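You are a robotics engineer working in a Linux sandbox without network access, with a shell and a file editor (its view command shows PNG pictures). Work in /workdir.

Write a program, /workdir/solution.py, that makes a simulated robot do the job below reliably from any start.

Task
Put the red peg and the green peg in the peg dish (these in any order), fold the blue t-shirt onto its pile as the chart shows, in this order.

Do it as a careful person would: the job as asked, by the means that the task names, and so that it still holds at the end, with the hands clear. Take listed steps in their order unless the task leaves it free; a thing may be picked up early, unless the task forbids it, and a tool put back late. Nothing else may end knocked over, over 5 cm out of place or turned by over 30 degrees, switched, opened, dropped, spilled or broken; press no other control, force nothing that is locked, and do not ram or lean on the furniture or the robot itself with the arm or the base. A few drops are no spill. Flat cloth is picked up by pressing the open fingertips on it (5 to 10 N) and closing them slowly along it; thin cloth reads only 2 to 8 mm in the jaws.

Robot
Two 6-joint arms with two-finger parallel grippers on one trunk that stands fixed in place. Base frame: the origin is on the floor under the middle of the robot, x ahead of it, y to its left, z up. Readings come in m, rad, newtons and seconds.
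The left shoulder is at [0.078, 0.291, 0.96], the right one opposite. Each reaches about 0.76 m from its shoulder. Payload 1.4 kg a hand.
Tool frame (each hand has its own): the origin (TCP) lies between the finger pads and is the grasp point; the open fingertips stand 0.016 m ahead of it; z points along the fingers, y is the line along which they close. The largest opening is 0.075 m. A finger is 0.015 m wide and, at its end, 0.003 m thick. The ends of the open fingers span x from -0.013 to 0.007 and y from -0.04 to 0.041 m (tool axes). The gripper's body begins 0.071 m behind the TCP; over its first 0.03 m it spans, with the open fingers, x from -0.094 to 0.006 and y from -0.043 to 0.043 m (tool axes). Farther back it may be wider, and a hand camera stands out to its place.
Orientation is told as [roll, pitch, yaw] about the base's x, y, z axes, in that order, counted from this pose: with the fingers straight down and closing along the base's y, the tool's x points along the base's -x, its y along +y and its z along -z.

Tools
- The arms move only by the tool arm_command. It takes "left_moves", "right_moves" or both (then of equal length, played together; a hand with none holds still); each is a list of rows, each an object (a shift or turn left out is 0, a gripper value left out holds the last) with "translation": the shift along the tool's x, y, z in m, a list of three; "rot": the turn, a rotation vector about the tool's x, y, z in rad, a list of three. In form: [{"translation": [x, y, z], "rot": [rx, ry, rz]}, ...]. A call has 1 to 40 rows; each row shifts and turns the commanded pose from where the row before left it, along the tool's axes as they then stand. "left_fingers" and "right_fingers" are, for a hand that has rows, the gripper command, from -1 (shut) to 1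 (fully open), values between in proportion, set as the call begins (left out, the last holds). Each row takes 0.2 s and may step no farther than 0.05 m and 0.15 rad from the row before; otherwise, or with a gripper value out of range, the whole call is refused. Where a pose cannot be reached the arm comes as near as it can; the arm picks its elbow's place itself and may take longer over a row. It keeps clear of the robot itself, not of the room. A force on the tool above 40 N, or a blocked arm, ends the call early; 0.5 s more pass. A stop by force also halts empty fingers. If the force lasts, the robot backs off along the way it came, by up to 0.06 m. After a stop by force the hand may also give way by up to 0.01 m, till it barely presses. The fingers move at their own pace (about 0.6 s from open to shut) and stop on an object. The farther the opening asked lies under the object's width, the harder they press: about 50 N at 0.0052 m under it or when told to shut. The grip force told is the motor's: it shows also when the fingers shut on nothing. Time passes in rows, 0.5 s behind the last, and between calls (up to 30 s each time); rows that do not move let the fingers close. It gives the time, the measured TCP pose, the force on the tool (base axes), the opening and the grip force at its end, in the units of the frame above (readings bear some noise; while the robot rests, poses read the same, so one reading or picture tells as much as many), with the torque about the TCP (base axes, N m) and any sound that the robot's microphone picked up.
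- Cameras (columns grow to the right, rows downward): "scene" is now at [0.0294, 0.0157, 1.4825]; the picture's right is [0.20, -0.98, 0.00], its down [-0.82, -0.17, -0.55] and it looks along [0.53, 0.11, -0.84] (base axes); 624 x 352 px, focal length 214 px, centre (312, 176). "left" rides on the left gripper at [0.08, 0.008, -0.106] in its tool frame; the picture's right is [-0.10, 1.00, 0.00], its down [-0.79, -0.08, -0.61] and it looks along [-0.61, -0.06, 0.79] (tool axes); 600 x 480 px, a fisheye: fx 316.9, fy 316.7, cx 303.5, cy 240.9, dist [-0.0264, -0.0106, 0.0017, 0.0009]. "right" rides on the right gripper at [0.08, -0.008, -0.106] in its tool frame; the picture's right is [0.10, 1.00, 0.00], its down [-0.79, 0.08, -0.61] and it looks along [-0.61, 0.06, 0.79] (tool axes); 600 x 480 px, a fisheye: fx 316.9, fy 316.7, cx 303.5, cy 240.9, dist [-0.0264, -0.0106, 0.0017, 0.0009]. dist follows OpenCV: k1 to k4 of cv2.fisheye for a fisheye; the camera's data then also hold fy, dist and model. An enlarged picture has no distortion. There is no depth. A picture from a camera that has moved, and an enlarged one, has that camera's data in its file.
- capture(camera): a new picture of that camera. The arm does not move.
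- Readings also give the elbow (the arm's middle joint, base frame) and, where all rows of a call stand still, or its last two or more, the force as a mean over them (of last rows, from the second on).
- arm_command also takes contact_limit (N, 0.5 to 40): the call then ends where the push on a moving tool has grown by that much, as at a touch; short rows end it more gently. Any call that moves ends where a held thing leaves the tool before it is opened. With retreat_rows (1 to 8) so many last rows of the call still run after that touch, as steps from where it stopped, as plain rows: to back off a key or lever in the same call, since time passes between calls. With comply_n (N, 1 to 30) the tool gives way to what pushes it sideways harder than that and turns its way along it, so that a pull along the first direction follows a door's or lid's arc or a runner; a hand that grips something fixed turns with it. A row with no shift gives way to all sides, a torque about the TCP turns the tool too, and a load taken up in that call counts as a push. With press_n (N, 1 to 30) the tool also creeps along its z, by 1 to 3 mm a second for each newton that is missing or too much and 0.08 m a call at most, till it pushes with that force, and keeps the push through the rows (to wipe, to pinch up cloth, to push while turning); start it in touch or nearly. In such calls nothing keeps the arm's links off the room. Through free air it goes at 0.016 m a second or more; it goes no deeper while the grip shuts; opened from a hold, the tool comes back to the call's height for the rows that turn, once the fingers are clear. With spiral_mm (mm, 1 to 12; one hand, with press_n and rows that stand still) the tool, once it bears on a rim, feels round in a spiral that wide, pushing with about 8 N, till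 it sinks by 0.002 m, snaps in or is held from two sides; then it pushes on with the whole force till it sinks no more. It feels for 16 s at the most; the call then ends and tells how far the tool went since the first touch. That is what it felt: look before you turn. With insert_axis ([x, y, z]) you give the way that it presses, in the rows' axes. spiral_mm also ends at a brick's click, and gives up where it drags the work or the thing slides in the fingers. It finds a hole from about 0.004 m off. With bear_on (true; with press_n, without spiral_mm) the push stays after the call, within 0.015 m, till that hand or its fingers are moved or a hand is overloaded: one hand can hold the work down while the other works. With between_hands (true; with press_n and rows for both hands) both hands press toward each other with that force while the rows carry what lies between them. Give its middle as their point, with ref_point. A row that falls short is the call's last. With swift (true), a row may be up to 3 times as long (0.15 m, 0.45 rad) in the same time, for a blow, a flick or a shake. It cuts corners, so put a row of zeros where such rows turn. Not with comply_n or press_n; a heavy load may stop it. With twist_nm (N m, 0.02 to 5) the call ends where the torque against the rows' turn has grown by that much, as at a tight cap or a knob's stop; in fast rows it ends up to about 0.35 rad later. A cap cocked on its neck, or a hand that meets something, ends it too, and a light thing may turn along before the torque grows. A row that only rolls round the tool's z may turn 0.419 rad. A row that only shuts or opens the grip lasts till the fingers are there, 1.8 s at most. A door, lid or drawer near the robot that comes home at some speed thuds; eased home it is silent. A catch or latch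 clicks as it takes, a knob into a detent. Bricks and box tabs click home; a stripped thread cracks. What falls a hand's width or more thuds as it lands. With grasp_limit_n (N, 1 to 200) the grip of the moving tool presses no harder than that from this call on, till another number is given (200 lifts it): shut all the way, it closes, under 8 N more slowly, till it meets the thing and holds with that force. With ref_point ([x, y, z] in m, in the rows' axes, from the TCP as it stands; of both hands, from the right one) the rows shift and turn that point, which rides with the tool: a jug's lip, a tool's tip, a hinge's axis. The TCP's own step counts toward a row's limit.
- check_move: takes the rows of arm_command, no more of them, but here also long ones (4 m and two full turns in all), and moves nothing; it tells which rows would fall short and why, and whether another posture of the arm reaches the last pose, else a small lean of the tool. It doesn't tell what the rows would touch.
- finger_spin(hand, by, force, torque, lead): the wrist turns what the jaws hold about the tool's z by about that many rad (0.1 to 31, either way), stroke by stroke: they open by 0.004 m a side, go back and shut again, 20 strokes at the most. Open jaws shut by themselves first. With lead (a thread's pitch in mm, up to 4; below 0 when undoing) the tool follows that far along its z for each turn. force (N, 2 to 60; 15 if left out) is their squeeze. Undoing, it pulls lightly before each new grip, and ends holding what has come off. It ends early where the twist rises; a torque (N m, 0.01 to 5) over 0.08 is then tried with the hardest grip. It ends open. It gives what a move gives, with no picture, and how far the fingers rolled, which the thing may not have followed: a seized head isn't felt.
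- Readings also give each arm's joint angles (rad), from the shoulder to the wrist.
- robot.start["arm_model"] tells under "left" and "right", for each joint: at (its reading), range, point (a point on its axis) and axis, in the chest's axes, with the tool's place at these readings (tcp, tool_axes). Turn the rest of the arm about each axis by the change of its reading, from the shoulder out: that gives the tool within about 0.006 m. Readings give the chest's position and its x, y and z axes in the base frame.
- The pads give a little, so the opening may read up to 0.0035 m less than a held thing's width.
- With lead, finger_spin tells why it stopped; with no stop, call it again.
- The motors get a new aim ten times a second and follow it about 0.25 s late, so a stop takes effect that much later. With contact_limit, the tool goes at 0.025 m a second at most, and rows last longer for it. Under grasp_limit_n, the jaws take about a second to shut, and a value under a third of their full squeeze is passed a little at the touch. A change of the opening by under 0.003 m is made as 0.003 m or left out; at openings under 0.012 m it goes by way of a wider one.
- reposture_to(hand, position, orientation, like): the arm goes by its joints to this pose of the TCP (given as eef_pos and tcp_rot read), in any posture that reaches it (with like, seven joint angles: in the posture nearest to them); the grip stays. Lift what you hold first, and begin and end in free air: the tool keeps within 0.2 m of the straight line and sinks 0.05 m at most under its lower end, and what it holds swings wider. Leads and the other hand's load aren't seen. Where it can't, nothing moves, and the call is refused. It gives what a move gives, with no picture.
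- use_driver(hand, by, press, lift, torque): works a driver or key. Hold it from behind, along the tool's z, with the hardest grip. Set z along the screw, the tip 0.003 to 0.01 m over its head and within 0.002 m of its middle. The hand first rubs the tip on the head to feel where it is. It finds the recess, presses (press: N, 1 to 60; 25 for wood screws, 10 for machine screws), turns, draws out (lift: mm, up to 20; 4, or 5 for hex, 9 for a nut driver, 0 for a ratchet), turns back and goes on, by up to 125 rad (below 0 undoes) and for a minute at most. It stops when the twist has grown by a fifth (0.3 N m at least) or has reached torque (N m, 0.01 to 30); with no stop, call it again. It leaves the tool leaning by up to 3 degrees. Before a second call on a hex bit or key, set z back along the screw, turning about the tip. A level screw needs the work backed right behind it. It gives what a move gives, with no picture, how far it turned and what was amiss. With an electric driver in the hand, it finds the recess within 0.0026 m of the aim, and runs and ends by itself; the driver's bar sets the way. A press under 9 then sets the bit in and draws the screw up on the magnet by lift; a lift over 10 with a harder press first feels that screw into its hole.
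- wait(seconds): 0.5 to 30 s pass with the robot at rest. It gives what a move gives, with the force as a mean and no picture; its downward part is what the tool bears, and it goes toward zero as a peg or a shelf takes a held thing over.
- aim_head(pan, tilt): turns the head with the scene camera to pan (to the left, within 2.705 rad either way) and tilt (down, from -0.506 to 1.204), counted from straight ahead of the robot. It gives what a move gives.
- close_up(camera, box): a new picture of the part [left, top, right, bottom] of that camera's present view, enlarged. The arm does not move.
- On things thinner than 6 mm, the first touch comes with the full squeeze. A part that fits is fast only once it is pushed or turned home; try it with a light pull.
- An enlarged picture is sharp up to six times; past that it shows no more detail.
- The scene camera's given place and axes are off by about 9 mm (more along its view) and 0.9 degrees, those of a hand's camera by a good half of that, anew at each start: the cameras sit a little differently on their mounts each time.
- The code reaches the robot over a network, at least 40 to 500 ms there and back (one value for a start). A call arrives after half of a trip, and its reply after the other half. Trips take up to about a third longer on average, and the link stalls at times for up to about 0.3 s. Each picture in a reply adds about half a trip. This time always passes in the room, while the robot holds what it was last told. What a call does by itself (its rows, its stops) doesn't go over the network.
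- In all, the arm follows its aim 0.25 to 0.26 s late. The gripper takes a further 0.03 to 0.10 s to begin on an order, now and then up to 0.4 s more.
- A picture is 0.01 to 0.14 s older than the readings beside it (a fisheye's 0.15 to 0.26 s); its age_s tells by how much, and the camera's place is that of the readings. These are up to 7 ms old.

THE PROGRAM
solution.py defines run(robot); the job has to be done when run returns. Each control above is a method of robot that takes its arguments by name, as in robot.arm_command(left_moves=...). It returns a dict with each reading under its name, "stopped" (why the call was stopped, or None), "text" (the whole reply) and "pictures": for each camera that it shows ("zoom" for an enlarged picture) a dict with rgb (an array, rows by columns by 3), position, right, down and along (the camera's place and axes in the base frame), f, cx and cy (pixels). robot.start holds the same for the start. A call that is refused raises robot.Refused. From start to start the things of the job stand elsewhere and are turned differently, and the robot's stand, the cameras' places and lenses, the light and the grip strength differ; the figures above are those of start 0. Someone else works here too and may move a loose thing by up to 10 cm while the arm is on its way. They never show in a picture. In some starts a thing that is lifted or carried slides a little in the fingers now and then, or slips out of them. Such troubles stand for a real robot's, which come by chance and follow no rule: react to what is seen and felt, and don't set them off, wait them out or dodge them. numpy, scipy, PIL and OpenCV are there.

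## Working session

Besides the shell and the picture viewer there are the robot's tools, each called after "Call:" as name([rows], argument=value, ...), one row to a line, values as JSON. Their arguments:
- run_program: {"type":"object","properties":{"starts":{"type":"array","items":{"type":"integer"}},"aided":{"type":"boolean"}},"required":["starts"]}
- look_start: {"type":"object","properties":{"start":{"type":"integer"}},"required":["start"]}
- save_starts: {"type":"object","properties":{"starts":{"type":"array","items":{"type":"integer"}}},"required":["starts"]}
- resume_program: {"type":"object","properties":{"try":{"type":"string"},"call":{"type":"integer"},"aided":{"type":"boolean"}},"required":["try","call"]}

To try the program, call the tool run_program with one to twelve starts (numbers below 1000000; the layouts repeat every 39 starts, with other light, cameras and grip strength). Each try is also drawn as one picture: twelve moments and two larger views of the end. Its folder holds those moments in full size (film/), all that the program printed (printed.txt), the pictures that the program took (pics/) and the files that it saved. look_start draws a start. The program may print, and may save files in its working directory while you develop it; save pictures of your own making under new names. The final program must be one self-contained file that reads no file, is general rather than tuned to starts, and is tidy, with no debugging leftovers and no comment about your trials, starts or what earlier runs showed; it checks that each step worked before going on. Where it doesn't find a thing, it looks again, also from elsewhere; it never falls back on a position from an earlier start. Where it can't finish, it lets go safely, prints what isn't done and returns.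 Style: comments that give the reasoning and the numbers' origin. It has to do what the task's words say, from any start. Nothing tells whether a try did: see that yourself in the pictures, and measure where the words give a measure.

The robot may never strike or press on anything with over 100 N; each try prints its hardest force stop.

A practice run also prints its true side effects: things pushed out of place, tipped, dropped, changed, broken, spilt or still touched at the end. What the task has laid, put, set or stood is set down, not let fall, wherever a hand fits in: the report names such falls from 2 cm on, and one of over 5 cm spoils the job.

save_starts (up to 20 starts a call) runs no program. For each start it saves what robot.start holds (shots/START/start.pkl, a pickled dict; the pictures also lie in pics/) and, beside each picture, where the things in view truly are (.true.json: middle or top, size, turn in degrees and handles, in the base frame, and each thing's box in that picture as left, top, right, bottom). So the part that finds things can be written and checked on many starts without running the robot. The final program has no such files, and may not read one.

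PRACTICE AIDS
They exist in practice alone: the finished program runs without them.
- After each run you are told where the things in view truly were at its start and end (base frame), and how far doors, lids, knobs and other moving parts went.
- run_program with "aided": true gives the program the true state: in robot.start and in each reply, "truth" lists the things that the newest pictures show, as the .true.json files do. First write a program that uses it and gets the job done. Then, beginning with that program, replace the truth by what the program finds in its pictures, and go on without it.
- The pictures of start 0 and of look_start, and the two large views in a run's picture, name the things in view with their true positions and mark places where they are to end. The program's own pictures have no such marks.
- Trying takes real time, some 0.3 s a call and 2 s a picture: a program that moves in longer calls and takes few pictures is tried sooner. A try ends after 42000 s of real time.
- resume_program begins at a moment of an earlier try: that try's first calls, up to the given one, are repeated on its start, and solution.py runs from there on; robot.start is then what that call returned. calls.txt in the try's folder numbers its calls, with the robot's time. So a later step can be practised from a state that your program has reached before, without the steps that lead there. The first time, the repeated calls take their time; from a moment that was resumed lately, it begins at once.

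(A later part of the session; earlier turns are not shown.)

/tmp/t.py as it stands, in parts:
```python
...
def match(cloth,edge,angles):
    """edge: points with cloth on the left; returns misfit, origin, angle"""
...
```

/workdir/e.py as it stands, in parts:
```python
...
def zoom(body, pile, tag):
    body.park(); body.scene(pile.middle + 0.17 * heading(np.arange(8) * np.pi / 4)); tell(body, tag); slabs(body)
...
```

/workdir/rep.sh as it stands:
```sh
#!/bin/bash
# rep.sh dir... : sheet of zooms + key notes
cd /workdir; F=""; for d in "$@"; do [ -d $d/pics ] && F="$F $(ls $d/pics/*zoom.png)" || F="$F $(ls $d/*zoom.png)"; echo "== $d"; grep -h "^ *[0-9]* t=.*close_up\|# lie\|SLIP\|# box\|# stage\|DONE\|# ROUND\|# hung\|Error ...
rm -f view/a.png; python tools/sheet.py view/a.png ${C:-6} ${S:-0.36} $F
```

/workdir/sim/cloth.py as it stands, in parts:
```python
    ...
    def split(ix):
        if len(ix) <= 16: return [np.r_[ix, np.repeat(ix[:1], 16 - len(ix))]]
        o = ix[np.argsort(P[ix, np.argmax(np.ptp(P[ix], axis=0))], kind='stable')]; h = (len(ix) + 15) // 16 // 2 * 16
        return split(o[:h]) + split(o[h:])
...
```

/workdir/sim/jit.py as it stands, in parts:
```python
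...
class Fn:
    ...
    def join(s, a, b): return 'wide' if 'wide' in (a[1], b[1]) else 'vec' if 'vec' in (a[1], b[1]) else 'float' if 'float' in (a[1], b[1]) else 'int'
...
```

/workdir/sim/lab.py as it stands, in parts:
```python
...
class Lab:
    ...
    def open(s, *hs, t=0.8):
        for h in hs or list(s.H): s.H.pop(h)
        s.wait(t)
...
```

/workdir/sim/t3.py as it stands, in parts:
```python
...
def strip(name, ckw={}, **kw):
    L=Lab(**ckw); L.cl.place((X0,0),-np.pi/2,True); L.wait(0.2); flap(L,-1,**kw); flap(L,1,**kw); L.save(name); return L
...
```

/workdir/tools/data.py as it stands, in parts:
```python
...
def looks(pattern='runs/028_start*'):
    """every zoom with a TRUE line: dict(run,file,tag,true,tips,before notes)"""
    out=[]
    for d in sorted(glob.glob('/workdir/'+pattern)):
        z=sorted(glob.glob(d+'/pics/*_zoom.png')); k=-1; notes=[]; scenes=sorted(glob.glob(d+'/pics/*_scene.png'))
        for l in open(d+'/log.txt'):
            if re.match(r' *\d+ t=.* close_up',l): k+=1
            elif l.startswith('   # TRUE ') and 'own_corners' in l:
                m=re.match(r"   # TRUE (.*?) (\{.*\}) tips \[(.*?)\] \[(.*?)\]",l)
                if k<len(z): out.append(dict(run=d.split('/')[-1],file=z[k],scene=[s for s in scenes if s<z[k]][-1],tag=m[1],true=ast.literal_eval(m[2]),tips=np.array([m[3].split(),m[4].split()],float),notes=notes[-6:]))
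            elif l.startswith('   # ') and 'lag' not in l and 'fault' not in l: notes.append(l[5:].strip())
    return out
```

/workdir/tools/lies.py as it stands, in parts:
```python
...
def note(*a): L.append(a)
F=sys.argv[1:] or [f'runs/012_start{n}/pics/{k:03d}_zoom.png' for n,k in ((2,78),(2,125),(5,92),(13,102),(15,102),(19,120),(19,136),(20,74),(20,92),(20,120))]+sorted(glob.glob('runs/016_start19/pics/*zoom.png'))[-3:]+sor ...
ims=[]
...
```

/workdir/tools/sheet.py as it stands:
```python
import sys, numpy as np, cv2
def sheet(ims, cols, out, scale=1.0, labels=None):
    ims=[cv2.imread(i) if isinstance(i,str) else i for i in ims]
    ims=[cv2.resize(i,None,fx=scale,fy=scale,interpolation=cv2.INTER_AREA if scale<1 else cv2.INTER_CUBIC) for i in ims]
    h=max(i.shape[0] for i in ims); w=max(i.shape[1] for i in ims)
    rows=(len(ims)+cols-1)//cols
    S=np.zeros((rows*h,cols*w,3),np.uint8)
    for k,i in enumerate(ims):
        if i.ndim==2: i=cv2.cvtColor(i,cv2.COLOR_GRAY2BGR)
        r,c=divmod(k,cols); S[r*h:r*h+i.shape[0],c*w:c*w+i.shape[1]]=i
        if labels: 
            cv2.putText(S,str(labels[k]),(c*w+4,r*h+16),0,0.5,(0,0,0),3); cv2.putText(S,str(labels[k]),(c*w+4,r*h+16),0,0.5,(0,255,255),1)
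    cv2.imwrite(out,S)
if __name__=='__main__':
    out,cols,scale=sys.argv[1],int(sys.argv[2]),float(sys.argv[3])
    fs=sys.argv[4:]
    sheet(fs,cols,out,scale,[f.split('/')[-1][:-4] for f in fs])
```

View /workdir/view/a.png

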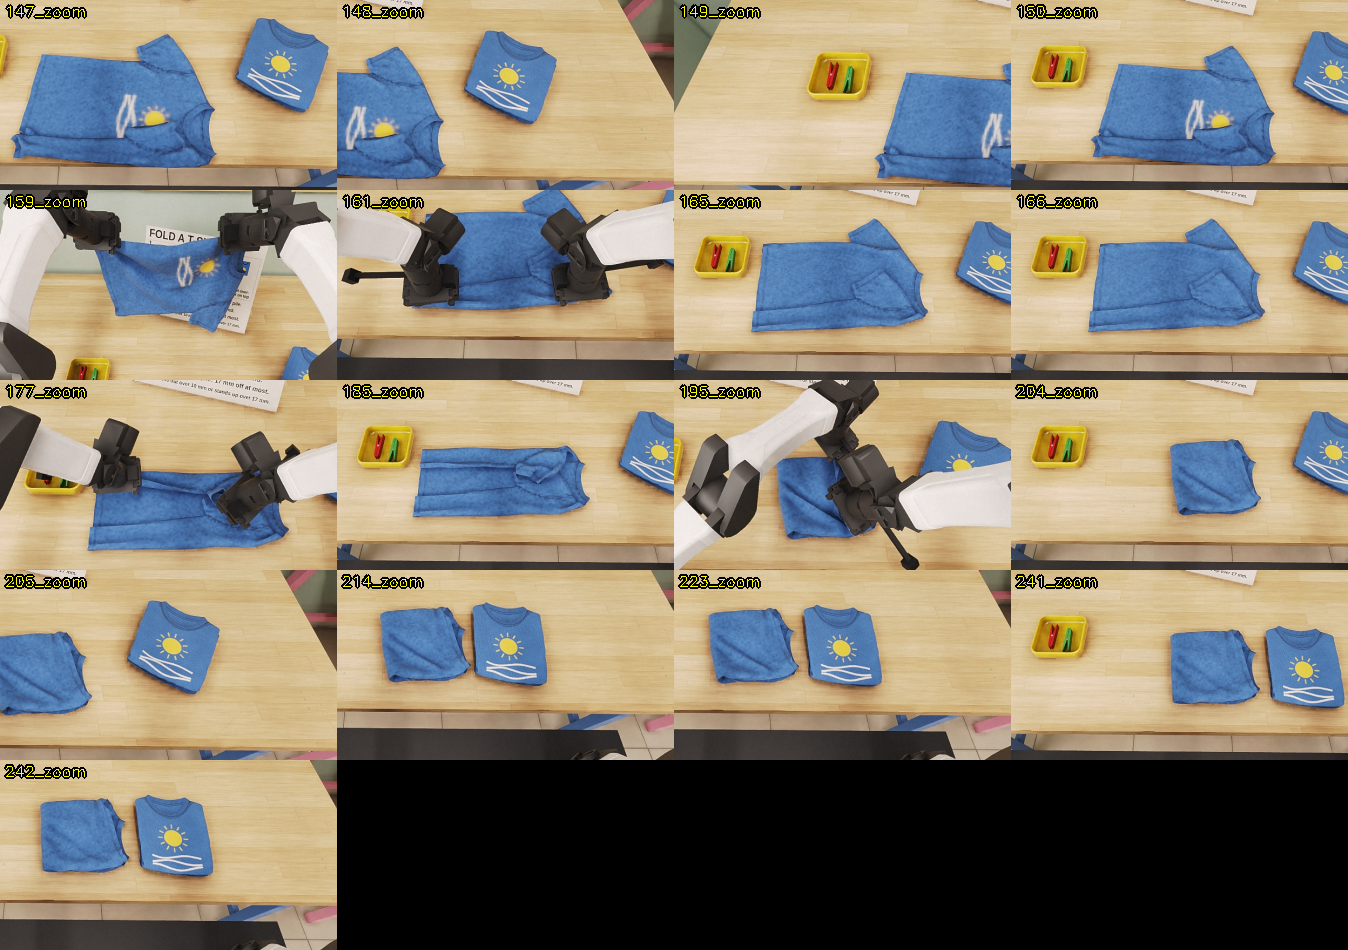

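Call:
run_program(starts=[63,69,52,48,42,46,55,66], aided=true)

```text
start 63: the program ran to its end; ended at 327 s after 241 calls; force stops 0; side effects: gw tee pile was pushed out of place; gw tee is still touched; picture: runs/029_start63/film.png
truly, at the start (base frame, m): peg middle [0.464, 0.415, 0.748], turned 28.0 degrees; peg dish top [0.53, 0.53, 0.744], turned -90.0 degrees; peg middle [0.356, 0.13, 0.748], turned -98.0 degrees; blue t-shirt middle [0.56, 0.167, 0.766], its own corners (two of the hem, then the upper outer ends) [[0.575, 0.155, 0.741], [0.563, 0.221, 0.741], [0.554, 0.262, 0.745], [0.597, 0.076, 0.741]], the middle of its top edge [0.599, 0.276, 0.741], 24% lying open; folded blue t-shirt middle [0.559, -0.23, 0.771], turned -108.0 degrees; folded blue t-shirt middle [0.565, -0.239, 0.75], turned -111.0 degrees; peg dish middle [0.53, 0.53, 0.755], turned -90.0 degrees
truly, at the end (base frame, m): peg dish top [0.53, 0.526, 0.744], turned -90.0 degrees; peg middle [0.525, 0.545, 0.752], turned 5.0 degrees; blue t-shirt middle [0.351, -0.009, 0.759], its own corners (two of the hem, then the upper outer ends) [[0.312, 0.2, 0.785], [0.416, 0.091, 0.749], [0.395, -0.175, 0.753], [0.518, -0.004, 0.744]], the middle of its top edge [0.331, -0.178, 0.743], 39% lying open; folded blue t-shirt middle [0.55, -0.382, 0.771], turned -106.0 degrees; folded blue t-shirt middle [0.557, -0.391, 0.75], turned -109.0 degrees; peg dish middle [0.53, 0.526, 0.755], turned -90.0 degrees

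start 69: the program ran to its end; ended at 314 s after 233 calls; force stops 0; side effects: gw peg dish was pushed out of place; gw tee is still touched; picture: runs/029_start69/film.png
truly, at the start (base frame, m): peg middle [0.35, 0.026, 0.748], turned 12.0 degrees; peg dish top [0.415, 0.263, 0.744], turned -99.0 degrees; peg middle [0.384, -0.15, 0.748], turned 47.0 degrees; blue t-shirt middle [0.513, -0.035, 0.766], its own corners (two of the hem, then the upper outer ends) [[0.531, -0.042, 0.741], [0.497, 0.016, 0.741], [0.475, 0.052, 0.745], [0.579, -0.109, 0.741]], the middle of its top edge [0.513, 0.08, 0.741], 24% lying open; peg dish middle [0.415, 0.263, 0.755], turned -99.0 degrees; folded blue t-shirt middle [0.533, -0.399, 0.771], turned -90.0 degrees; folded blue t-shirt middle [0.543, -0.407, 0.75], turned -93.0 degrees
truly, at the end (base frame, m): peg middle [0.423, 0.323, 0.752], turned -11.0 degrees; peg dish top [0.431, 0.339, 0.744], turned -102.0 degrees; peg middle [0.442, 0.354, 0.752], turned 168.0 degrees; blue t-shirt middle [0.494, -0.063, 0.754], its own corners (two of the hem, then the upper outer ends) [[0.341, 0.122, 0.753], [0.529, 0.099, 0.742], [0.55, -0.136, 0.741], [0.408, -0.063, 0.758]], the middle of its top edge [0.537, -0.268, 0.81], 59% lying open; folded blue t-shirt middle [0.533, -0.399, 0.771], turned -90.0 degrees; folded blue t-shirt middle [0.543, -0.407, 0.75], turned -93.0 degrees; peg dish middle [0.431, 0.339, 0.755], turned -102.0 degrees; folding chart middle [0.837, -0.115, 0.873], turned -80.0 degrees

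start 52: the program ran to its end; ended at 308 s after 214 calls; force stops 0; side effects: gw tee pile was pushed out of place; gw tee is still touched; picture: runs/029_start52/film.png
truly, at the start (base frame, m): peg middle [0.466, 0.294, 0.748], turned -33.0 degrees; peg dish top [0.367, 0.487, 0.744], turned 115.0 degrees; peg middle [0.325, -0.423, 0.748], turned 147.0 degrees; blue t-shirt middle [0.489, 0.043, 0.766], its own corners (two of the hem, then the upper outer ends) [[0.507, 0.043, 0.741], [0.455, 0.084, 0.741], [0.422, 0.11, 0.745], [0.577, -0.002, 0.741]], the middle of its top edge [0.446, 0.15, 0.741], 24% lying open; peg dish middle [0.367, 0.487, 0.755], turned 115.0 degrees; folded blue t-shirt middle [0.434, -0.189, 0.771], turned -89.0 degrees; folded blue t-shirt middle [0.444, -0.197, 0.75], turned -92.0 degrees
truly, at the end (base frame, m): peg middle [0.358, 0.509, 0.752], turned 22.0 degrees; peg dish top [0.367, 0.487, 0.744], turned 115.0 degrees; peg middle [0.37, 0.469, 0.752], turned -154.0 degrees; blue t-shirt middle [0.402, -0.087, 0.761], its own corners (two of the hem, then the upper outer ends) [[0.593, 0.003, 0.753], [0.328, 0.109, 0.742], [0.343, -0.168, 0.742], [0.5, -0.225, 0.796]], the middle of its top edge [0.386, -0.031, 0.747], 47% lying open; folded blue t-shirt middle [0.433, -0.38, 0.771], turned -90.0 degrees; folded blue t-shirt middle [0.443, -0.388, 0.75], turned -92.0 degrees; peg dish middle [0.367, 0.487, 0.755], turned 115.0 degrees; folding chart middle [0.821, -0.005, 0.873], turned -72.0 degrees

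start 48: the program ran to its end; ended at 315 s after 230 calls; force stops 0; side effects: gw tee pile was pushed out of place; gw tee is still touched; picture: runs/029_start48/film.png
truly, at the start (base frame, m): peg middle [0.314, 0.537, 0.748], turned -128.0 degrees; peg dish top [0.379, 0.348, 0.744], turned 86.0 degrees; peg middle [0.35, -0.03, 0.748], turned -160.0 degrees; blue t-shirt middle [0.488, 0.106, 0.766], its own corners (two of the hem, then the upper outer ends) [[0.506, 0.1, 0.741], [0.469, 0.156, 0.741], [0.446, 0.191, 0.745], [0.557, 0.036, 0.741]], the middle of its top edge [0.482, 0.221, 0.741], 24% lying open; peg dish middle [0.379, 0.348, 0.755], turned 86.0 degrees; folded blue t-shirt middle [0.456, -0.29, 0.771], turned -117.0 degrees; folded blue t-shirt middle [0.46, -0.297, 0.75], turned -119.0 degrees
truly, at the end (base frame, m): peg middle [0.369, 0.327, 0.752], turned -179.0 degrees; peg dish top [0.379, 0.348, 0.744], turned 86.0 degrees; peg middle [0.371, 0.368, 0.752], turned -179.0 degrees; blue t-shirt middle [0.414, 0.013, 0.755], its own corners (two of the hem, then the upper outer ends) [[0.487, -0.188, 0.798], [0.347, -0.025, 0.76], [0.412, 0.12, 0.751], [0.591, 0.08, 0.752]], the middle of its top edge [0.372, 0.185, 0.742], 56% lying open; folded blue t-shirt middle [0.452, -0.307, 0.75], turned -116.0 degrees; folded blue t-shirt middle [0.45, -0.428, 0.768], turned -113.0 degrees; peg dish middle [0.379, 0.348, 0.755], turned 86.0 degrees; folding chart middle [0.778, 0.195, 0.873], turned -96.0 degrees

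start 42: the program ran to its end; ended at 311 s after 216 calls; force stops 0; side effects: gw peg dish was pushed out of place; gw tee is still touched; picture: runs/029_start42/film.png
truly, at the start (base frame, m): peg middle [0.399, 0.238, 0.748], turned -24.0 degrees; peg dish top [0.279, 0.13, 0.744], turned 97.0 degrees; peg middle [0.347, -0.27, 0.748], turned 53.0 degrees; blue t-shirt middle [0.423, -0.113, 0.766], its own corners (two of the hem, then the upper outer ends) [[0.441, -0.118, 0.741], [0.404, -0.063, 0.741], [0.38, -0.028, 0.745], [0.493, -0.182, 0.741]], the middle of its top edge [0.416, 0.002, 0.741], 24% lying open; folded blue t-shirt middle [0.367, -0.473, 0.771], turned -93.0 degrees; peg dish middle [0.279, 0.13, 0.755], turned 97.0 degrees; folded blue t-shirt middle [0.377, -0.484, 0.75], turned -95.0 degrees
truly, at the end (base frame, m): peg middle [0.309, 0.418, 0.752], turned -69.0 degrees; peg dish top [0.324, 0.429, 0.744], turned 97.0 degrees; peg middle [0.336, 0.417, 0.752], turned 107.0 degrees; blue t-shirt middle [0.526, 0.033, 1.093], its own corners (two of the hem, then the upper outer ends) [[0.531, -0.097, 0.852], [0.518, 0.191, 0.901], [0.55, 0.258, 1.23], [0.536, -0.159, 1.129]], the middle of its top edge [0.576, -0.004, 1.201], 20% lying open; folding chart middle [0.724, -0.167, 0.873], turned -104.0 degrees

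start 46: the program ran to its end; ended at 562 s after 466 calls; force stops 0; side effects: gw tee is still touched; picture: runs/029_start46/film.png
truly, at the start (base frame, m): peg middle [0.386, 0.133, 0.748], turned 121.0 degrees; peg dish top [0.458, 0.348, 0.744], turned 75.0 degrees; peg middle [0.396, -0.266, 0.748], turned -115.0 degrees; blue t-shirt middle [0.566, -0.113, 0.766], its own corners (two of the hem, then the upper outer ends) [[0.584, -0.12, 0.741], [0.551, -0.062, 0.741], [0.529, -0.026, 0.745], [0.631, -0.188, 0.741]], the middle of its top edge [0.568, 0.002, 0.741], 24% lying open; peg dish middle [0.458, 0.348, 0.755], turned 75.0 degrees; folded blue t-shirt middle [0.564, -0.384, 0.771], turned -96.0 degrees; folded blue t-shirt middle [0.573, -0.399, 0.75], turned -99.0 degrees
truly, at the end (base frame, m): peg middle [0.444, 0.339, 0.752], turned 173.0 degrees; peg dish top [0.458, 0.351, 0.744], turned 74.0 degrees; peg middle [0.453, 0.376, 0.752], turned 177.0 degrees; blue t-shirt middle [0.487, -0.038, 0.754], its own corners (two of the hem, then the upper outer ends) [[0.388, 0.18, 0.744], [0.656, 0.127, 0.745], [0.559, -0.113, 0.758], [0.343, -0.035, 0.745]], the middle of its top edge [0.518, -0.116, 0.768], 62% lying open; folded blue t-shirt middle [0.564, -0.384, 0.771], turned -96.0 degrees; folded blue t-shirt middle [0.573, -0.399, 0.75], turned -99.0 degrees; peg dish middle [0.458, 0.351, 0.755], turned 74.0 degrees; folding chart middle [0.969, -0.06, 0.873], turned -84.0 degrees

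start 55: the program ran to its end; ended at 300 s after 229 calls; force stops 1, the hardest at 40 N; side effects: gw peg dish was pushed out of place; gw tee is still touched; picture: runs/029_start55/film.png
truly, at the start (base frame, m): peg middle [0.349, 0.275, 0.748], turned -48.0 degrees; peg dish top [0.403, 0.107, 0.744], turned -28.0 degrees; peg middle [0.394, -0.322, 0.748], turned -155.0 degrees; blue t-shirt middle [0.432, -0.194, 0.766], its own corners (two of the hem, then the upper outer ends) [[0.449, -0.202, 0.741], [0.422, -0.141, 0.741], [0.404, -0.103, 0.745], [0.489, -0.274, 0.741]], the middle of its top edge [0.445, -0.08, 0.741], 24% lying open; peg dish middle [0.403, 0.107, 0.755], turned -28.0 degrees
truly, at the end (base frame, m): peg middle [0.494, 0.379, 0.752], turned -94.0 degrees; peg dish top [0.51, 0.384, 0.744], turned -22.0 degrees; peg middle [0.521, 0.367, 0.752], turned -117.0 degrees; blue t-shirt middle [0.315, 0.032, 0.758], its own corners (two of the hem, then the upper outer ends) [[0.428, 0.12, 0.757], [0.335, 0.183, 0.78], [0.472, 0.131, 0.743], [0.303, -0.181, 0.766]], the middle of its top edge [0.362, -0.1, 0.742], 44% lying open; peg dish middle [0.51, 0.384, 0.755], turned -22.0 degrees; folded blue t-shirt middle [0.454, -0.548, 0.771], turned -90.0 degrees; folded blue t-shirt middle [0.465, -0.557, 0.75], turned -92.0 degrees

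start 66: the program ran to its end; ended at 508 s after 318 calls; force stops 0; side effects: gw tee pile was pushed out of place; gw tee is still touched; picture: runs/029_start66/film.png
truly, at the start (base frame, m): peg middle [0.293, 0.205, 0.748], turned -89.0 degrees; peg dish top [0.48, 0.38, 0.744], turned -90.0 degrees; peg middle [0.305, -0.292, 0.748], turned -67.0 degrees; blue t-shirt middle [0.456, 0.034, 0.766], its own corners (two of the hem, then the upper outer ends) [[0.472, 0.024, 0.741], [0.45, 0.087, 0.741], [0.435, 0.126, 0.745], [0.507, -0.051, 0.741]], the middle of its top edge [0.477, 0.147, 0.741], 24% lying open; peg dish middle [0.48, 0.38, 0.755], turned -90.0 degrees; folded blue t-shirt middle [0.508, -0.268, 0.771], turned -111.0 degrees; folded blue t-shirt middle [0.514, -0.275, 0.75], turned -114.0 degrees
truly, at the end (base frame, m): peg middle [0.475, 0.363, 0.752], turned 1.0 degrees; peg dish top [0.48, 0.38, 0.744], turned -90.0 degrees; peg middle [0.474, 0.405, 0.752], turned 7.0 degrees; blue t-shirt middle [0.53, 0.002, 1.064], its own corners (two of the hem, then the upper outer ends) [[0.503, 0.115, 0.826], [0.543, -0.092, 0.865], [0.57, -0.105, 1.154], [0.501, 0.162, 1.086]], the middle of its top edge [0.541, 0.038, 1.236], 13% lying open
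```

```bash
cd /workdir; for s in 63 69 52 48 42 46 55 66; do W=3500 ./rep.sh runs/029_start$s | sed 's/push [^|]*|/P|/g; s/drag goal[^|]*|/D|/g; s/low quarter [0-9.]* //g; s/ *[0-9]*|\( *[0-9]*|\)*/|/g' | fold -w 3000; done
```

```text
== runs/029_start63
|stage [0.38 0.  ] -0.0 cost 0.|D|D|lie: misfit 0.013 area 0.0359 flat False hem 0 turn -5.8442 straight 0.092 folds [0.043 0.022] neat False|hung 0.194 median 0.086 sun 0 spread 0.|ROUND diagonal newer|hung 0.202 median 0.114 sun 0 spread 0.|lie: misfit 0.0057 area 0.0692 flat False hem 1 turn -12.8629 straight 0.384 folds [-0.044  0.044] neat False|hung 0.306 median 0.154 sun 0 spread 0.|ROUND diagonal newer|ROUND neighbour bare 0.525 tip [ 0.482 -0.024]|hung 0.378 median 0.286 sun 23 spread 0.|ROUND side newer|hung 0.314 median 0.232 sun 12 spread 0.|lie: misfit 0.0118 area 0.0911 flat False hem 0 turn -33.4321 straight 0.052 folds [0.202 0.049] neat False|hung 0.314 median 0.212 sun 0 spread 0.|ROUND diagonal newer|ROUND neighbour bare 0.45 tip [ 0.486 -0.062]|hung 0.37 median 0.286 sun 71 spread 0.|ROUND side newer|hung 0.274 median 0.214 sun 43 spread 0.|lie: misfit 0.0121 area 0.0864 flat False hem 0 turn -35.9245 straight 0.068 folds [0.194 0.049] neat False|hung 0.286 median 0.212 sun 0 spread 0.|ROUND diagonal newer|ROUND neighbour bare 0.75 tip [ 0.49  -0.034]|hung 0.362 median 0.214 sun 64 spread 0.|ROUND diagonal newer|ROUND neighbour bare 0.0 tip [0.496 0.072]|hung 0.41 median 0.364 sun 0 spread 0.|ROUND end newer|hung 0.422 median 0.272 sun 34 spread 0.|ROUND side newer|hung 0.362 median 0.244 sun 12 spread 0.|lie: misfit 0.009 area 0.0994 flat False hem 0 turn 19.5665 straight 0.222 folds [0.047 0.179] neat False|hung 0.298 median 0.164 sun 0 spread 0.|ROUND diagonal newer|ROUND neighbour bare 0.25 tip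 [ 0.508 -0.008]|    if _time.time() - _T0 > CAP * 60: raise TimeoutError('dev cap')|TimeoutError: dev cap|

== runs/029_start69
|stage [ 0.39  -0.015] -0.0 cost 0.|P|lie: misfit 0.0134 area 0.0345 flat False hem 1 turn 13.8656 straight 0.096 folds [0.027 0.056] neat False|hung 0.322 median 0.31 sun 0 spread 0.|ROUND side newer|hung 0.318 median 0.25 sun 0 spread 0.|lie: misfit 0.0114 area 0.1024 flat False hem 1 turn -11.0294 straight 0.308 folds [0.118 0.207] neat False|hung 0.398 median 0.234 sun 49 spread 0.|ROUND diagonal newer|ROUND neighbour bare 0.0 tip [ 0.518 -0.002]|hung 0.446 median 0.366 sun 0 spread 0.|ROUND sleeves newer|hung 0.354 median 0.31 sun 0 spread 0.|hung 0.43 median 0.39 sun 0 spread 0.|ROUND end newer|hung 0.334 median 0.256 sun 0 spread 0.|ROUND side newer|hung 0.25 median 0.212 sun 0 spread 0.|lie: misfit 0.01 area 0.0801 flat False hem 1 turn -3.9821 straight 0.248 folds [0.057 0.071] neat False|hung 0.294 median 0.152 sun 43 spread 0.|ROUND diagonal newer|ROUND neighbour bare 0.925 tip [ 0.502 -0.028]|hung 0.362 median 0.282 sun 0 spread 0.|ROUND side newer|hung 0.37 median 0.276 sun 0 spread 0.|lie: misfit 0.0125 area 0.086 flat False hem 0 turn -34.4348 straight 0.066 folds [0.14 0.14] neat False|hung 0.258 median 0.194 sun 47 spread 0.|ROUND diagonal newer|ROUND neighbour bare 0.125 tip [ 0.48  -0.092]|hung 0.45 median 0.346 sun 0 spread 0.|ROUND end newer|hung 0.474 median 0.434 sun 81 spread 0.|ROUND end newer|    if _time.time() - _T0 > CAP * 60: raise TimeoutError('dev cap')|TimeoutError: dev cap|

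== runs/029_start52
|stage [0.38 0.  ] -0.0 cost 0.|D|D|lie: misfit 0.0159 area 0.0349 flat False hem 1 turn -28.0749 straight 0.082 folds [ 0.017 -0.011] neat False|hung 0.198 median 0.142 sun 0 spread 0.|ROUND diagonal newer|hung 0.21 median 0.166 sun 0 spread 0.|lie: misfit 0.0129 area 0.0644 flat False hem 1 turn -8.709 straight 0.3 folds [-0.015  0.023] neat False|hung 0.294 median 0.188 sun 0 spread 0.|ROUND diagonal newer|ROUND neighbour bare 0.925 tip [ 0.51  -0.008]|hung 0.394 median 0.302 sun 78 spread 0.|ROUND side newer|hung 0.326 median 0.252 sun 60 spread 0.|lie: misfit 0.0125 area 0.0936 flat False hem 0 turn -26.7858 straight 0.068 folds [0.187 0.046] neat False|hung 0.362 median 0.326 sun 31 spread 0.|ROUND side newer|hung 0.29 median 0.262 sun 47 spread 0.|lie: misfit 0.0112 area 0.105 flat False hem 1 turn 9.0241 straight 0.39 folds [0.18  0.116] neat False|hung 0.222 median 0.142 sun 0 spread 0.|ROUND diagonal newer|ROUND neighbour bare 0.0 tip [ 0.462 -0.13 ]|hung 0.322 median 0.246 sun 0 spread 0.|ROUND side newer|hung 0.322 median 0.268 sun 0 spread 0.|lie: misfit 0.01 area 0.086 flat False hem 1 turn 23.4626 straight 0.128 folds [ 0.135 -0.014] neat False|hung 0.282 median 0.182 sun 0 spread 0.|ROUND diagonal newer|ROUND neighbour bare 0.0 tip [0.454 0.116]|hung 0.466 median 0.37 sun 0 spread 0.|ROUND end newer|    if _time.time() - _T0 > CAP * 60: raise TimeoutError('dev cap')|TimeoutError: dev cap|

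== runs/029_start48
|stage [0.38 0.  ] -0.0 cost 0.|D|D|lie: misfit 0.0133 area 0.0343 flat False hem 1 turn 17.2174 straight 0.092 folds [0.027 0.052] neat False|hung 0.262 median 0.146 sun 0 spread 0.|ROUND diagonal newer|ROUND neighbour bare 0.0 tip [ 0.472 -0.052]|hung 0.422 median 0.396 sun 0 spread 0.|ROUND end newer|hung 0.378 median 0.304 sun 0 spread 0.|ROUND side newer|hung 0.306 median 0.254 sun 0 spread 0.|lie: misfit 0.0096 area 0.1249 flat False hem 0 turn 9.6257 straight 0.302 folds [0.081 0.143] neat False|hung 0.502 median 0.23 sun 44 spread 0.|ROUND diagonal newer|ROUND neighbour bare 0.9 tip [0.492 0.026]|hung 0.398 median 0.274 sun 0 spread 0.|ROUND side newer|hung 0.39 median 0.29 sun 0 spread 0.|lie: misfit 0.0072 area 0.1213 flat True hem 0 turn -2.7788 straight 0.288 folds [0.096 0.101] neat True|SLIP the cloth is not in the fingers|lie: misfit 0.0075 area 0.12 flat True hem 0 turn 2.0054 straight 0.302 folds [0.083 0.121] neat False|SLIP the cloth is not in the fingers|lie: misfit 0.0073 area 0.1195 flat True hem 0 turn 1.3178 straight 0.3 folds [0.08  0.116] neat False|SLIP the cloth is not in the fingers|lie: misfit 0.0069 area 0.1194 flat True hem 0 turn -1.7762 straight 0.29 folds [0.09  0.099] neat True|SLIP the cloth is not in the fingers|lie: misfit 0.0073 area 0.1199 flat True hem 0 turn 0.3151 straight 0.288 folds [0.086 0.111] neat False|hung 0.502 median 0.154 sun 22 spread 0.|ROUND diagonal newer|ROUND neighbour bare 0.0 tip [0.434 0.13 ]|hung 0.314 median 0.204 sun 0 spread 0.|ROUND diagonal newer|ROUND neighbour bare 0.0 tip [0.49  0.074]|hung 0.446 median 0.366 sun 0 spread 0.|ROUND end newer|    if _time.time() - _T0 > CAP * 60: raise TimeoutError('dev cap')|TimeoutError: dev cap|

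== runs/029_start42
|stage [0.37 0.06] -0.0 cost 0.|P|P|P|P|lie: misfit 0.0133 area 0.0357 flat False hem 1 turn 21.0562 straight 0.096 folds [0.03  0.042] neat False|hung 0.278 median 0.166 sun 0 spread 0.|ROUND diagonal newer|ROUND neighbour bare 0.0 tip [ 0.454 -0.022]|hung 0.422 median 0.354 sun 0 spread 0.|ROUND end newer|hung 0.458 median 0.334 sun 0 spread 0.|ROUND end newer|hung 0.19 median 0.162 sun 0 spread 0.|ROUND diagonal newer|hung 0.19 median 0.17 sun 0 spread 0.|lie: misfit 0.0107 area 0.046 flat False hem 0 turn -7.6776 straight 0.166 folds [ 0.035 -0.075] neat False|hung 0.294 median 0.222 sun 0 spread 0.|ROUND diagonal newer|ROUND neighbour bare 0.125 tip [0.416 0.146]|hung 0.462 median 0.286 sun 0 spread 0.|ROUND side newer|hung 0.402 median 0.294 sun 0 spread 0.|lie: misfit 0.0119 area 0.0604 flat False hem 0 turn -33.604 straight 0.044 folds [0.089 0.245] neat False|hung 0.162 median 0.066 sun 0 spread 0.|ROUND diagonal newer|hung 0.126 median 0.082 sun 0 spread 0.|lie: misfit 0.0103 area 0.0409 flat False hem 0 turn 3.1799 straight 0.26 folds [-0.05  -0.013] neat False|hung 0.29 median 0.162 sun 0 spread 0.|ROUND diagonal newer|ROUND neighbour bare 0.0 tip [ 0.498 -0.052]|    if _time.time() - _T0 > CAP * 60: raise TimeoutError('dev cap')|TimeoutError: dev cap|

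== runs/029_start46
|stage [0.44 0.  ] -0.0 cost 0.|lie: misfit 0.0134 area 0.0367 flat False hem 1 turn 14.5531 straight 0.094 folds [0.036 0.056] neat False|hung 0.226 median 0.144 sun 0 spread 0.|ROUND diagonal newer|ROUND neighbour bare 0.0 tip [ 0.508 -0.028]|hung 0.418 median 0.39 sun 0 spread 0.|ROUND end newer|hung 0.37 median 0.314 sun 0 spread 0.|ROUND side newer|hung 0.278 median 0.226 sun 0 spread 0.|lie: misfit 0.0094 area 0.1144 flat False hem 0 turn 14.5818 straight 0.338 folds [0.1   0.191] neat False|hung 0.25 median 0.142 sun 51 spread 0.|ROUND diagonal newer|ROUND neighbour bare 0.025 tip [ 0.506 -0.02 ]|hung 0.434 median 0.382 sun 0 spread 0.|ROUND end newer|hung 0.346 median 0.266 sun 0 spread 0.|ROUND side newer|hung 0.25 median 0.206 sun 0 spread 0.|lie: misfit 0.0064 area 0.111 flat True hem 1 turn 0.4584 straight 0.334 folds [0.11  0.104] neat True|hung 0.274 median 0.194 sun 21 spread 0.|lie: misfit 0.006 area 0.1039 flat True hem 1 turn -8.2506 straight 0.388 folds [0.067 0.099] neat True|lie: misfit 0.0059 area 0.1039 flat True hem 1 turn -8.2506 straight 0.388 folds [0.066 0.099] neat True|box [0.41  0.001] 96.0734 size 0.1815 0.4246 fill 0.9953 widths [0.17  0.178 0.184 0.182 0.19 ]|box [0.41  0.115] 98.3652 size 0.2092 0.2227 fill 0.9822 widths [0.209 0.206 0.207 0.215 0.186]|SLIP the hem is not folded up neatly|box [0.41  0.115] 98.3652 size 0.2093 0.2228 fill 0.9822 widths [0.209 0.206 0.207 0.215 0.185]|SLIP the hem is not folded up neatly|lie: misfit 0.0151 area 0.0469 flat False hem 0 turn -16.0428 straight 0.066 folds [0.121 0.014] neat False|hung 0.29 median 0.196 sun 0 spread 0.|ROUND diagonal newer|ROUND neighbour bare 1.0 tip [ 0.436 -0.132]|hung 0.442 median 0.342 sun 78 spread 0.|ROUND end newer|hung 0.278 median 0.232 sun 0 spread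 0.|ROUND diagonal newer|ROUND neighbour bare 0.0 tip [ 0.514 -0.052]|hung 0.362 median 0.266 sun 43 spread 0.|ROUND side newer|hung 0.258 median 0.194 sun 0 spread 0.|lie: misfit 0.0127 area 0.0686 flat False hem 0 turn 13.5505 straight 0.26 folds [0.097 0.197] neat False|hung 0.17 median 0.088 sun 0 spread 0.|ROUND diagonal newer|hung 0.202 median 0.096 sun 0 spread 0.|lie: misfit 0.0125 area 0.0668 flat False hem 0 turn 28.4474 straight 0.062 folds [-0.076  0.096] neat False|hung 0.182 median 0.098 sun 0 spread 0.|ROUND diagonal newer|hung 0.218 median 0.108 sun 0 spread 0.|lie: misfit 0.0087 area 0.0622 flat False hem 0 turn 28.9344 straight 0.096 folds [-0.043  0.087] neat False|hung 0.246 median 0.154 sun 0 spread 0.|ROUND diagonal newer|ROUND neighbour bare 0.0 tip [ 0.544 -0.06 ]|hung 0.39 median 0.346 sun 0 spread 0.|ROUND sleeves newer|hung 0.314 median 0.278 sun 0 spread 0.|hung 0.35 median 0.322 sun 57 spread 0.|ROUND end newer|hung 0.354 medi

== runs/029_start55
|stage [0.38 0.  ] -0.0 cost 0.|P|      !! stopped in row 16 (left hand): the force on the tool passed its limit at 40 N (the readings are from after the stop); the commanded pose is now the measured one|P|lie: misfit 0.0134 area 0.0356 flat False hem 1 turn 11.3732 straight 0.102 folds [0.033 0.035] neat False|hung 0.226 median 0.162 sun 0 spread 0.|ROUND diagonal newer|ROUND neighbour bare 0.0 tip [0.498 0.022]|hung 0.442 median 0.394 sun 0 spread 0.|ROUND end newer|hung 0.37 median 0.276 sun 1 spread 0.|ROUND side newer|hung 0.286 median 0.194 sun 0 spread 0.|lie: misfit 0.0083 area 0.1048 flat False hem 1 turn -8.5657 straight 0.326 folds [0.081 0.124] neat False|hung 0.294 median 0.182 sun 0 spread 0.|ROUND diagonal newer|ROUND neighbour bare 0.375 tip [ 0.5   -0.028]|hung 0.378 median 0.128 sun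 67 spread 0.|ROUND diagonal newer|ROUND neighbour bare 0.0 tip [0.496 0.072]|hung 0.422 median 0.346 sun 0 spread 0.|ROUND end newer|hung 0.43 median 0.238 sun 33 spread 0.|ROUND side newer|hung 0.342 median 0.168 sun 16 spread 0.|lie: misfit 0.0138 area 0.0833 flat False hem 0 turn -16.4725 straight 0.172 folds [0.195 0.083] neat False|hung 0.226 median 0.114 sun 0 spread 0.|ROUND diagonal newer|ROUND neighbour bare 0.0 tip [0.52  0.044]|hung 0.374 median 0.342 sun 0 spread 0.|ROUND side newer|hung 0.338 median 0.294 sun 0 spread 0.|lie: misfit 0.015 area 0.1089 flat False hem 0 turn -24.3507 straight 0.146 folds [0.255 0.116] neat False|hung 0.278 median 0.126 sun 48 spread 0.|ROUND diagonal newer|    if _time.time() - _T0 > CAP * 60: raise TimeoutError('dev cap')|TimeoutError: dev cap|

== runs/029_start66
|stage [0.38 0.  ] -0.0 cost 0.|D|D|lie: misfit 0.0133 area 0.0333 flat False hem 1 turn 4.0107 straight 0.096 folds [0.024 0.045] neat False|hung 0.326 median 0.172 sun 55 spread 0.|ROUND diagonal newer|ROUND neighbour bare 0.825 tip [0.486 0.022]|hung 0.386 median 0.29 sun 0 spread 0.|ROUND side newer|hung 0.406 median 0.318 sun 0 spread 0.|lie: misfit 0.0061 area 0.1008 flat True hem 0 turn -0.1432 straight 0.3 folds [0.088 0.083] neat True|hung 0.354 median 0.262 sun 55 spread 0.|lie: misfit 0.0033 area 0.0961 flat True hem 0 turn 10.0841 straight 0.342 folds [0.07  0.073] neat True|lie: misfit 0.0033 area 0.0961 flat True hem 0 turn 10.2559 straight 0.344 folds [0.071 0.076] neat True|box [0.353 0.036] -92.9221 size 0.203 0.4144 fill 0.981 widths [0.205 0.209 0.201 0.195 0.185]|box [ 0.355 -0.063] -81.4629 size 0.2188 0.2144 fill 0.9597 widths [0.222 0.219 0.218 0.213 0.187]|SLIP the hem is not folded up neatly|box [ 0.355 -0.063] -81.4629 size 0.2189 0.2144 fill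 0.9596 widths [0.222 0.219 0.218 0.213 0.187]|SLIP the hem is not folded up neatly|lie: misfit 0.0138 area 0.0461 flat False hem 0 turn -1.5183 straight 0.2 folds [0.082 0.027] neat False|hung 0.302 median 0.112 sun 0 spread 0.|ROUND diagonal newer|ROUND neighbour bare 0.725 tip [0.406 0.074]|hung 0.302 median 0.152 sun 0 spread 0.|ROUND diagonal newer|ROUND neighbour bare 0.0 tip [0.438 0.004]|hung 0.37 median 0.178 sun 0 spread 0.|ROUND diagonal newer|ROUND neighbour bare 0.95 tip [ 0.47  -0.044]|hung 0.362 median 0.29 sun 0 spread 0.|ROUND side newer|hung 0.386 median 0.33 sun 0 spread 0.|lie: misfit 0.0088 area 0.0915 flat False hem 1 turn -3.6383 straight 0.286 folds [0.063 0.098] neat False|hung 0.306 median 0.16 sun 53 spread 0.|ROUND diagonal newer|ROUND neighbour bare 1.0 tip [0.476 0.008]|hung 0.366 median 0.298 sun 0 spread 0.|ROUND side newer|hung 0.406 median 0.306 sun 0 spread 0.|lie: misfit 0.0083 area 0.0933 flat False hem 1 turn -6.3312 straight 0.21 folds [0.064 0.116] neat False|hung 0.294 median 0.14 sun 55 spread 0.|ROUND diagonal newer|ROUND neighbour bare 0.95 tip [0.452 0.006]|hung 0.37 median 0.144 sun 0 spread 0.|ROUND diagonal newer|ROUND neighbour bare 0.0 tip [0.45 0.12]|    if _time.time() - _T0 > CAP * 60: raise TimeoutError('dev cap')|TimeoutError: dev cap|
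```

```bash
cd /workdir; cat tools/data.py tools/sheet.py; cat > tools/story.py <<'EOF'
# story.py out cols scale filter dirs... : zooms labelled with the note that follows
import sys,re,glob,cv2,numpy as np
out,cols,scale,flt=sys.argv[1],int(sys.argv[2]),float(sys.argv[3]),sys.argv[4]; tiles=[]
for d in sys.argv[5:]:
    L=open(d+'/log.txt').read().split('\n'); files=sorted(glob.glob(d+'/pics/*zoom.png')); k=-1; items=[]
    for i,l in enumerate(L):
        if re.match(r' *\d+ t=.* close_up',l):
            k+=1; nx=[]
            for m in L[i+1:]:
                if re.match(r' *\d+ t=',m): break
                nx.append(m.strip('# '))
            tag=next((m.split()[1] for m in nx if m.startswith('TRUE')),'box'); more=' '.join(m for m in nx if not m.startswith(('TRUE','lead','transit','pair','lag')))
            if tag=='hung': tag='hung' if 'ROUND' in more else 'hung2'; more=L[i-1].strip('# ')[4:].replace('median','m').replace('spread','s'); more=re.sub(r'low quarter \S+','',more)
            if tag=='seen': tag='lie' if 'lie:' in more else 'strip' if 'box' in more else 'pick'
            more=more.replace('lie: misfit','').replace('ROUND neighbour','')
            if k<len(files): items.append((files[k],tag,more))
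    for f,tag,more in items:
        if not re.fullmatch(flt,tag): continue
        im=cv2.imread(f); im=cv2.resize(im,(int(624*scale),int(352*scale)),interpolation=cv2.INTER_AREA)
        t=f"{d.split('start')[-1]}:{f[-12:-9]} {tag} {more[:30]}"
        for c,w in (((0,0,0),3),((0,255,255),1)): cv2.putText(im,t,(2,12),0,0.38,c,w)
        tiles.append(im)
while len(tiles)%cols: tiles.append(0*tiles[0])
cv2.imwrite(out,np.vstack([np.hstack(tiles[k:k+cols]) for k in range(0,len(tiles),cols)])); print(len(tiles))
EOF
python tools/story.py view/a.png 6 0.36 'lie|strip' runs/029_start{63,69,52,48,42,55}; python tools/story.py view/b.png 5 0.43 'lie|strip' runs/029_start{46,66}
```

```text
import glob,re,ast,numpy as np
def looks(pattern='runs/028_start*'):
    """every zoom with a TRUE line: dict(run,file,tag,true,tips,before notes)"""
    out=[]
    for d in sorted(glob.glob('/workdir/'+pattern)):
        z=sorted(glob.glob(d+'/pics/*_zoom.png')); k=-1; notes=[]; scenes=sorted(glob.glob(d+'/pics/*_scene.png'))
        for l in open(d+'/log.txt'):
            if re.match(r' *\d+ t=.* close_up',l): k+=1
            elif l.startswith('   # TRUE ') and 'own_corners' in l:
                m=re.match(r"   # TRUE (.*?) (\{.*\}) tips \[(.*?)\] \[(.*?)\]",l)
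                if k<len(z): out.append(dict(run=d.split('/')[-1],file=z[k],scene=[s for s in scenes if s<z[k]][-1],tag=m[1],true=ast.literal_eval(m[2]),tips=np.array([m[3].split(),m[4].split()],float),notes=notes[-6:]))
            elif l.startswith('   # ') and 'lag' not in l and 'fault' not in l: notes.append(l[5:].strip())
    return out
import sys, numpy as np, cv2
def sheet(ims, cols, out, scale=1.0, labels=None):
    ims=[cv2.imread(i) if isinstance(i,str) else i for i in ims]
    ims=[cv2.resize(i,None,fx=scale,fy=scale,interpolation=cv2.INTER_AREA if scale<1 else cv2.INTER_CUBIC) for i in ims]
    h=max(i.shape[0] for i in ims); w=max(i.shape[1] for i in ims)
    rows=(len(ims)+cols-1)//cols
    S=np.zeros((rows*h,cols*w,3),np.uint8)
    for k,i in enumerate(ims):
        if i.ndim==2: i=cv2.cvtColor(i,cv2.COLOR_GRAY2BGR)
        r,c=divmod(k,cols); S[r*h:r*h+i.shape[0],c*w:c*w+i.shape[1]]=i
        if labels: 
            cv2.putText(S,str(labels[k]),(c*w+4,r*h+16),0,0.5,(0,0,0),3); cv2.putText(S,str(labels[k]),(c*w+4,r*h+16),0,0.5,(0,255,255),1)
    cv2.imwrite(out,S)
if __name__=='__main__':
    out,cols,scale=sys.argv[1],int(sys.argv[2]),float(sys.argv[3])
    fs=sys.argv[4:]
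    sheet(fs,cols,out,scale,[f.split('/')[-1][:-4] for f in fs])
30
25
```

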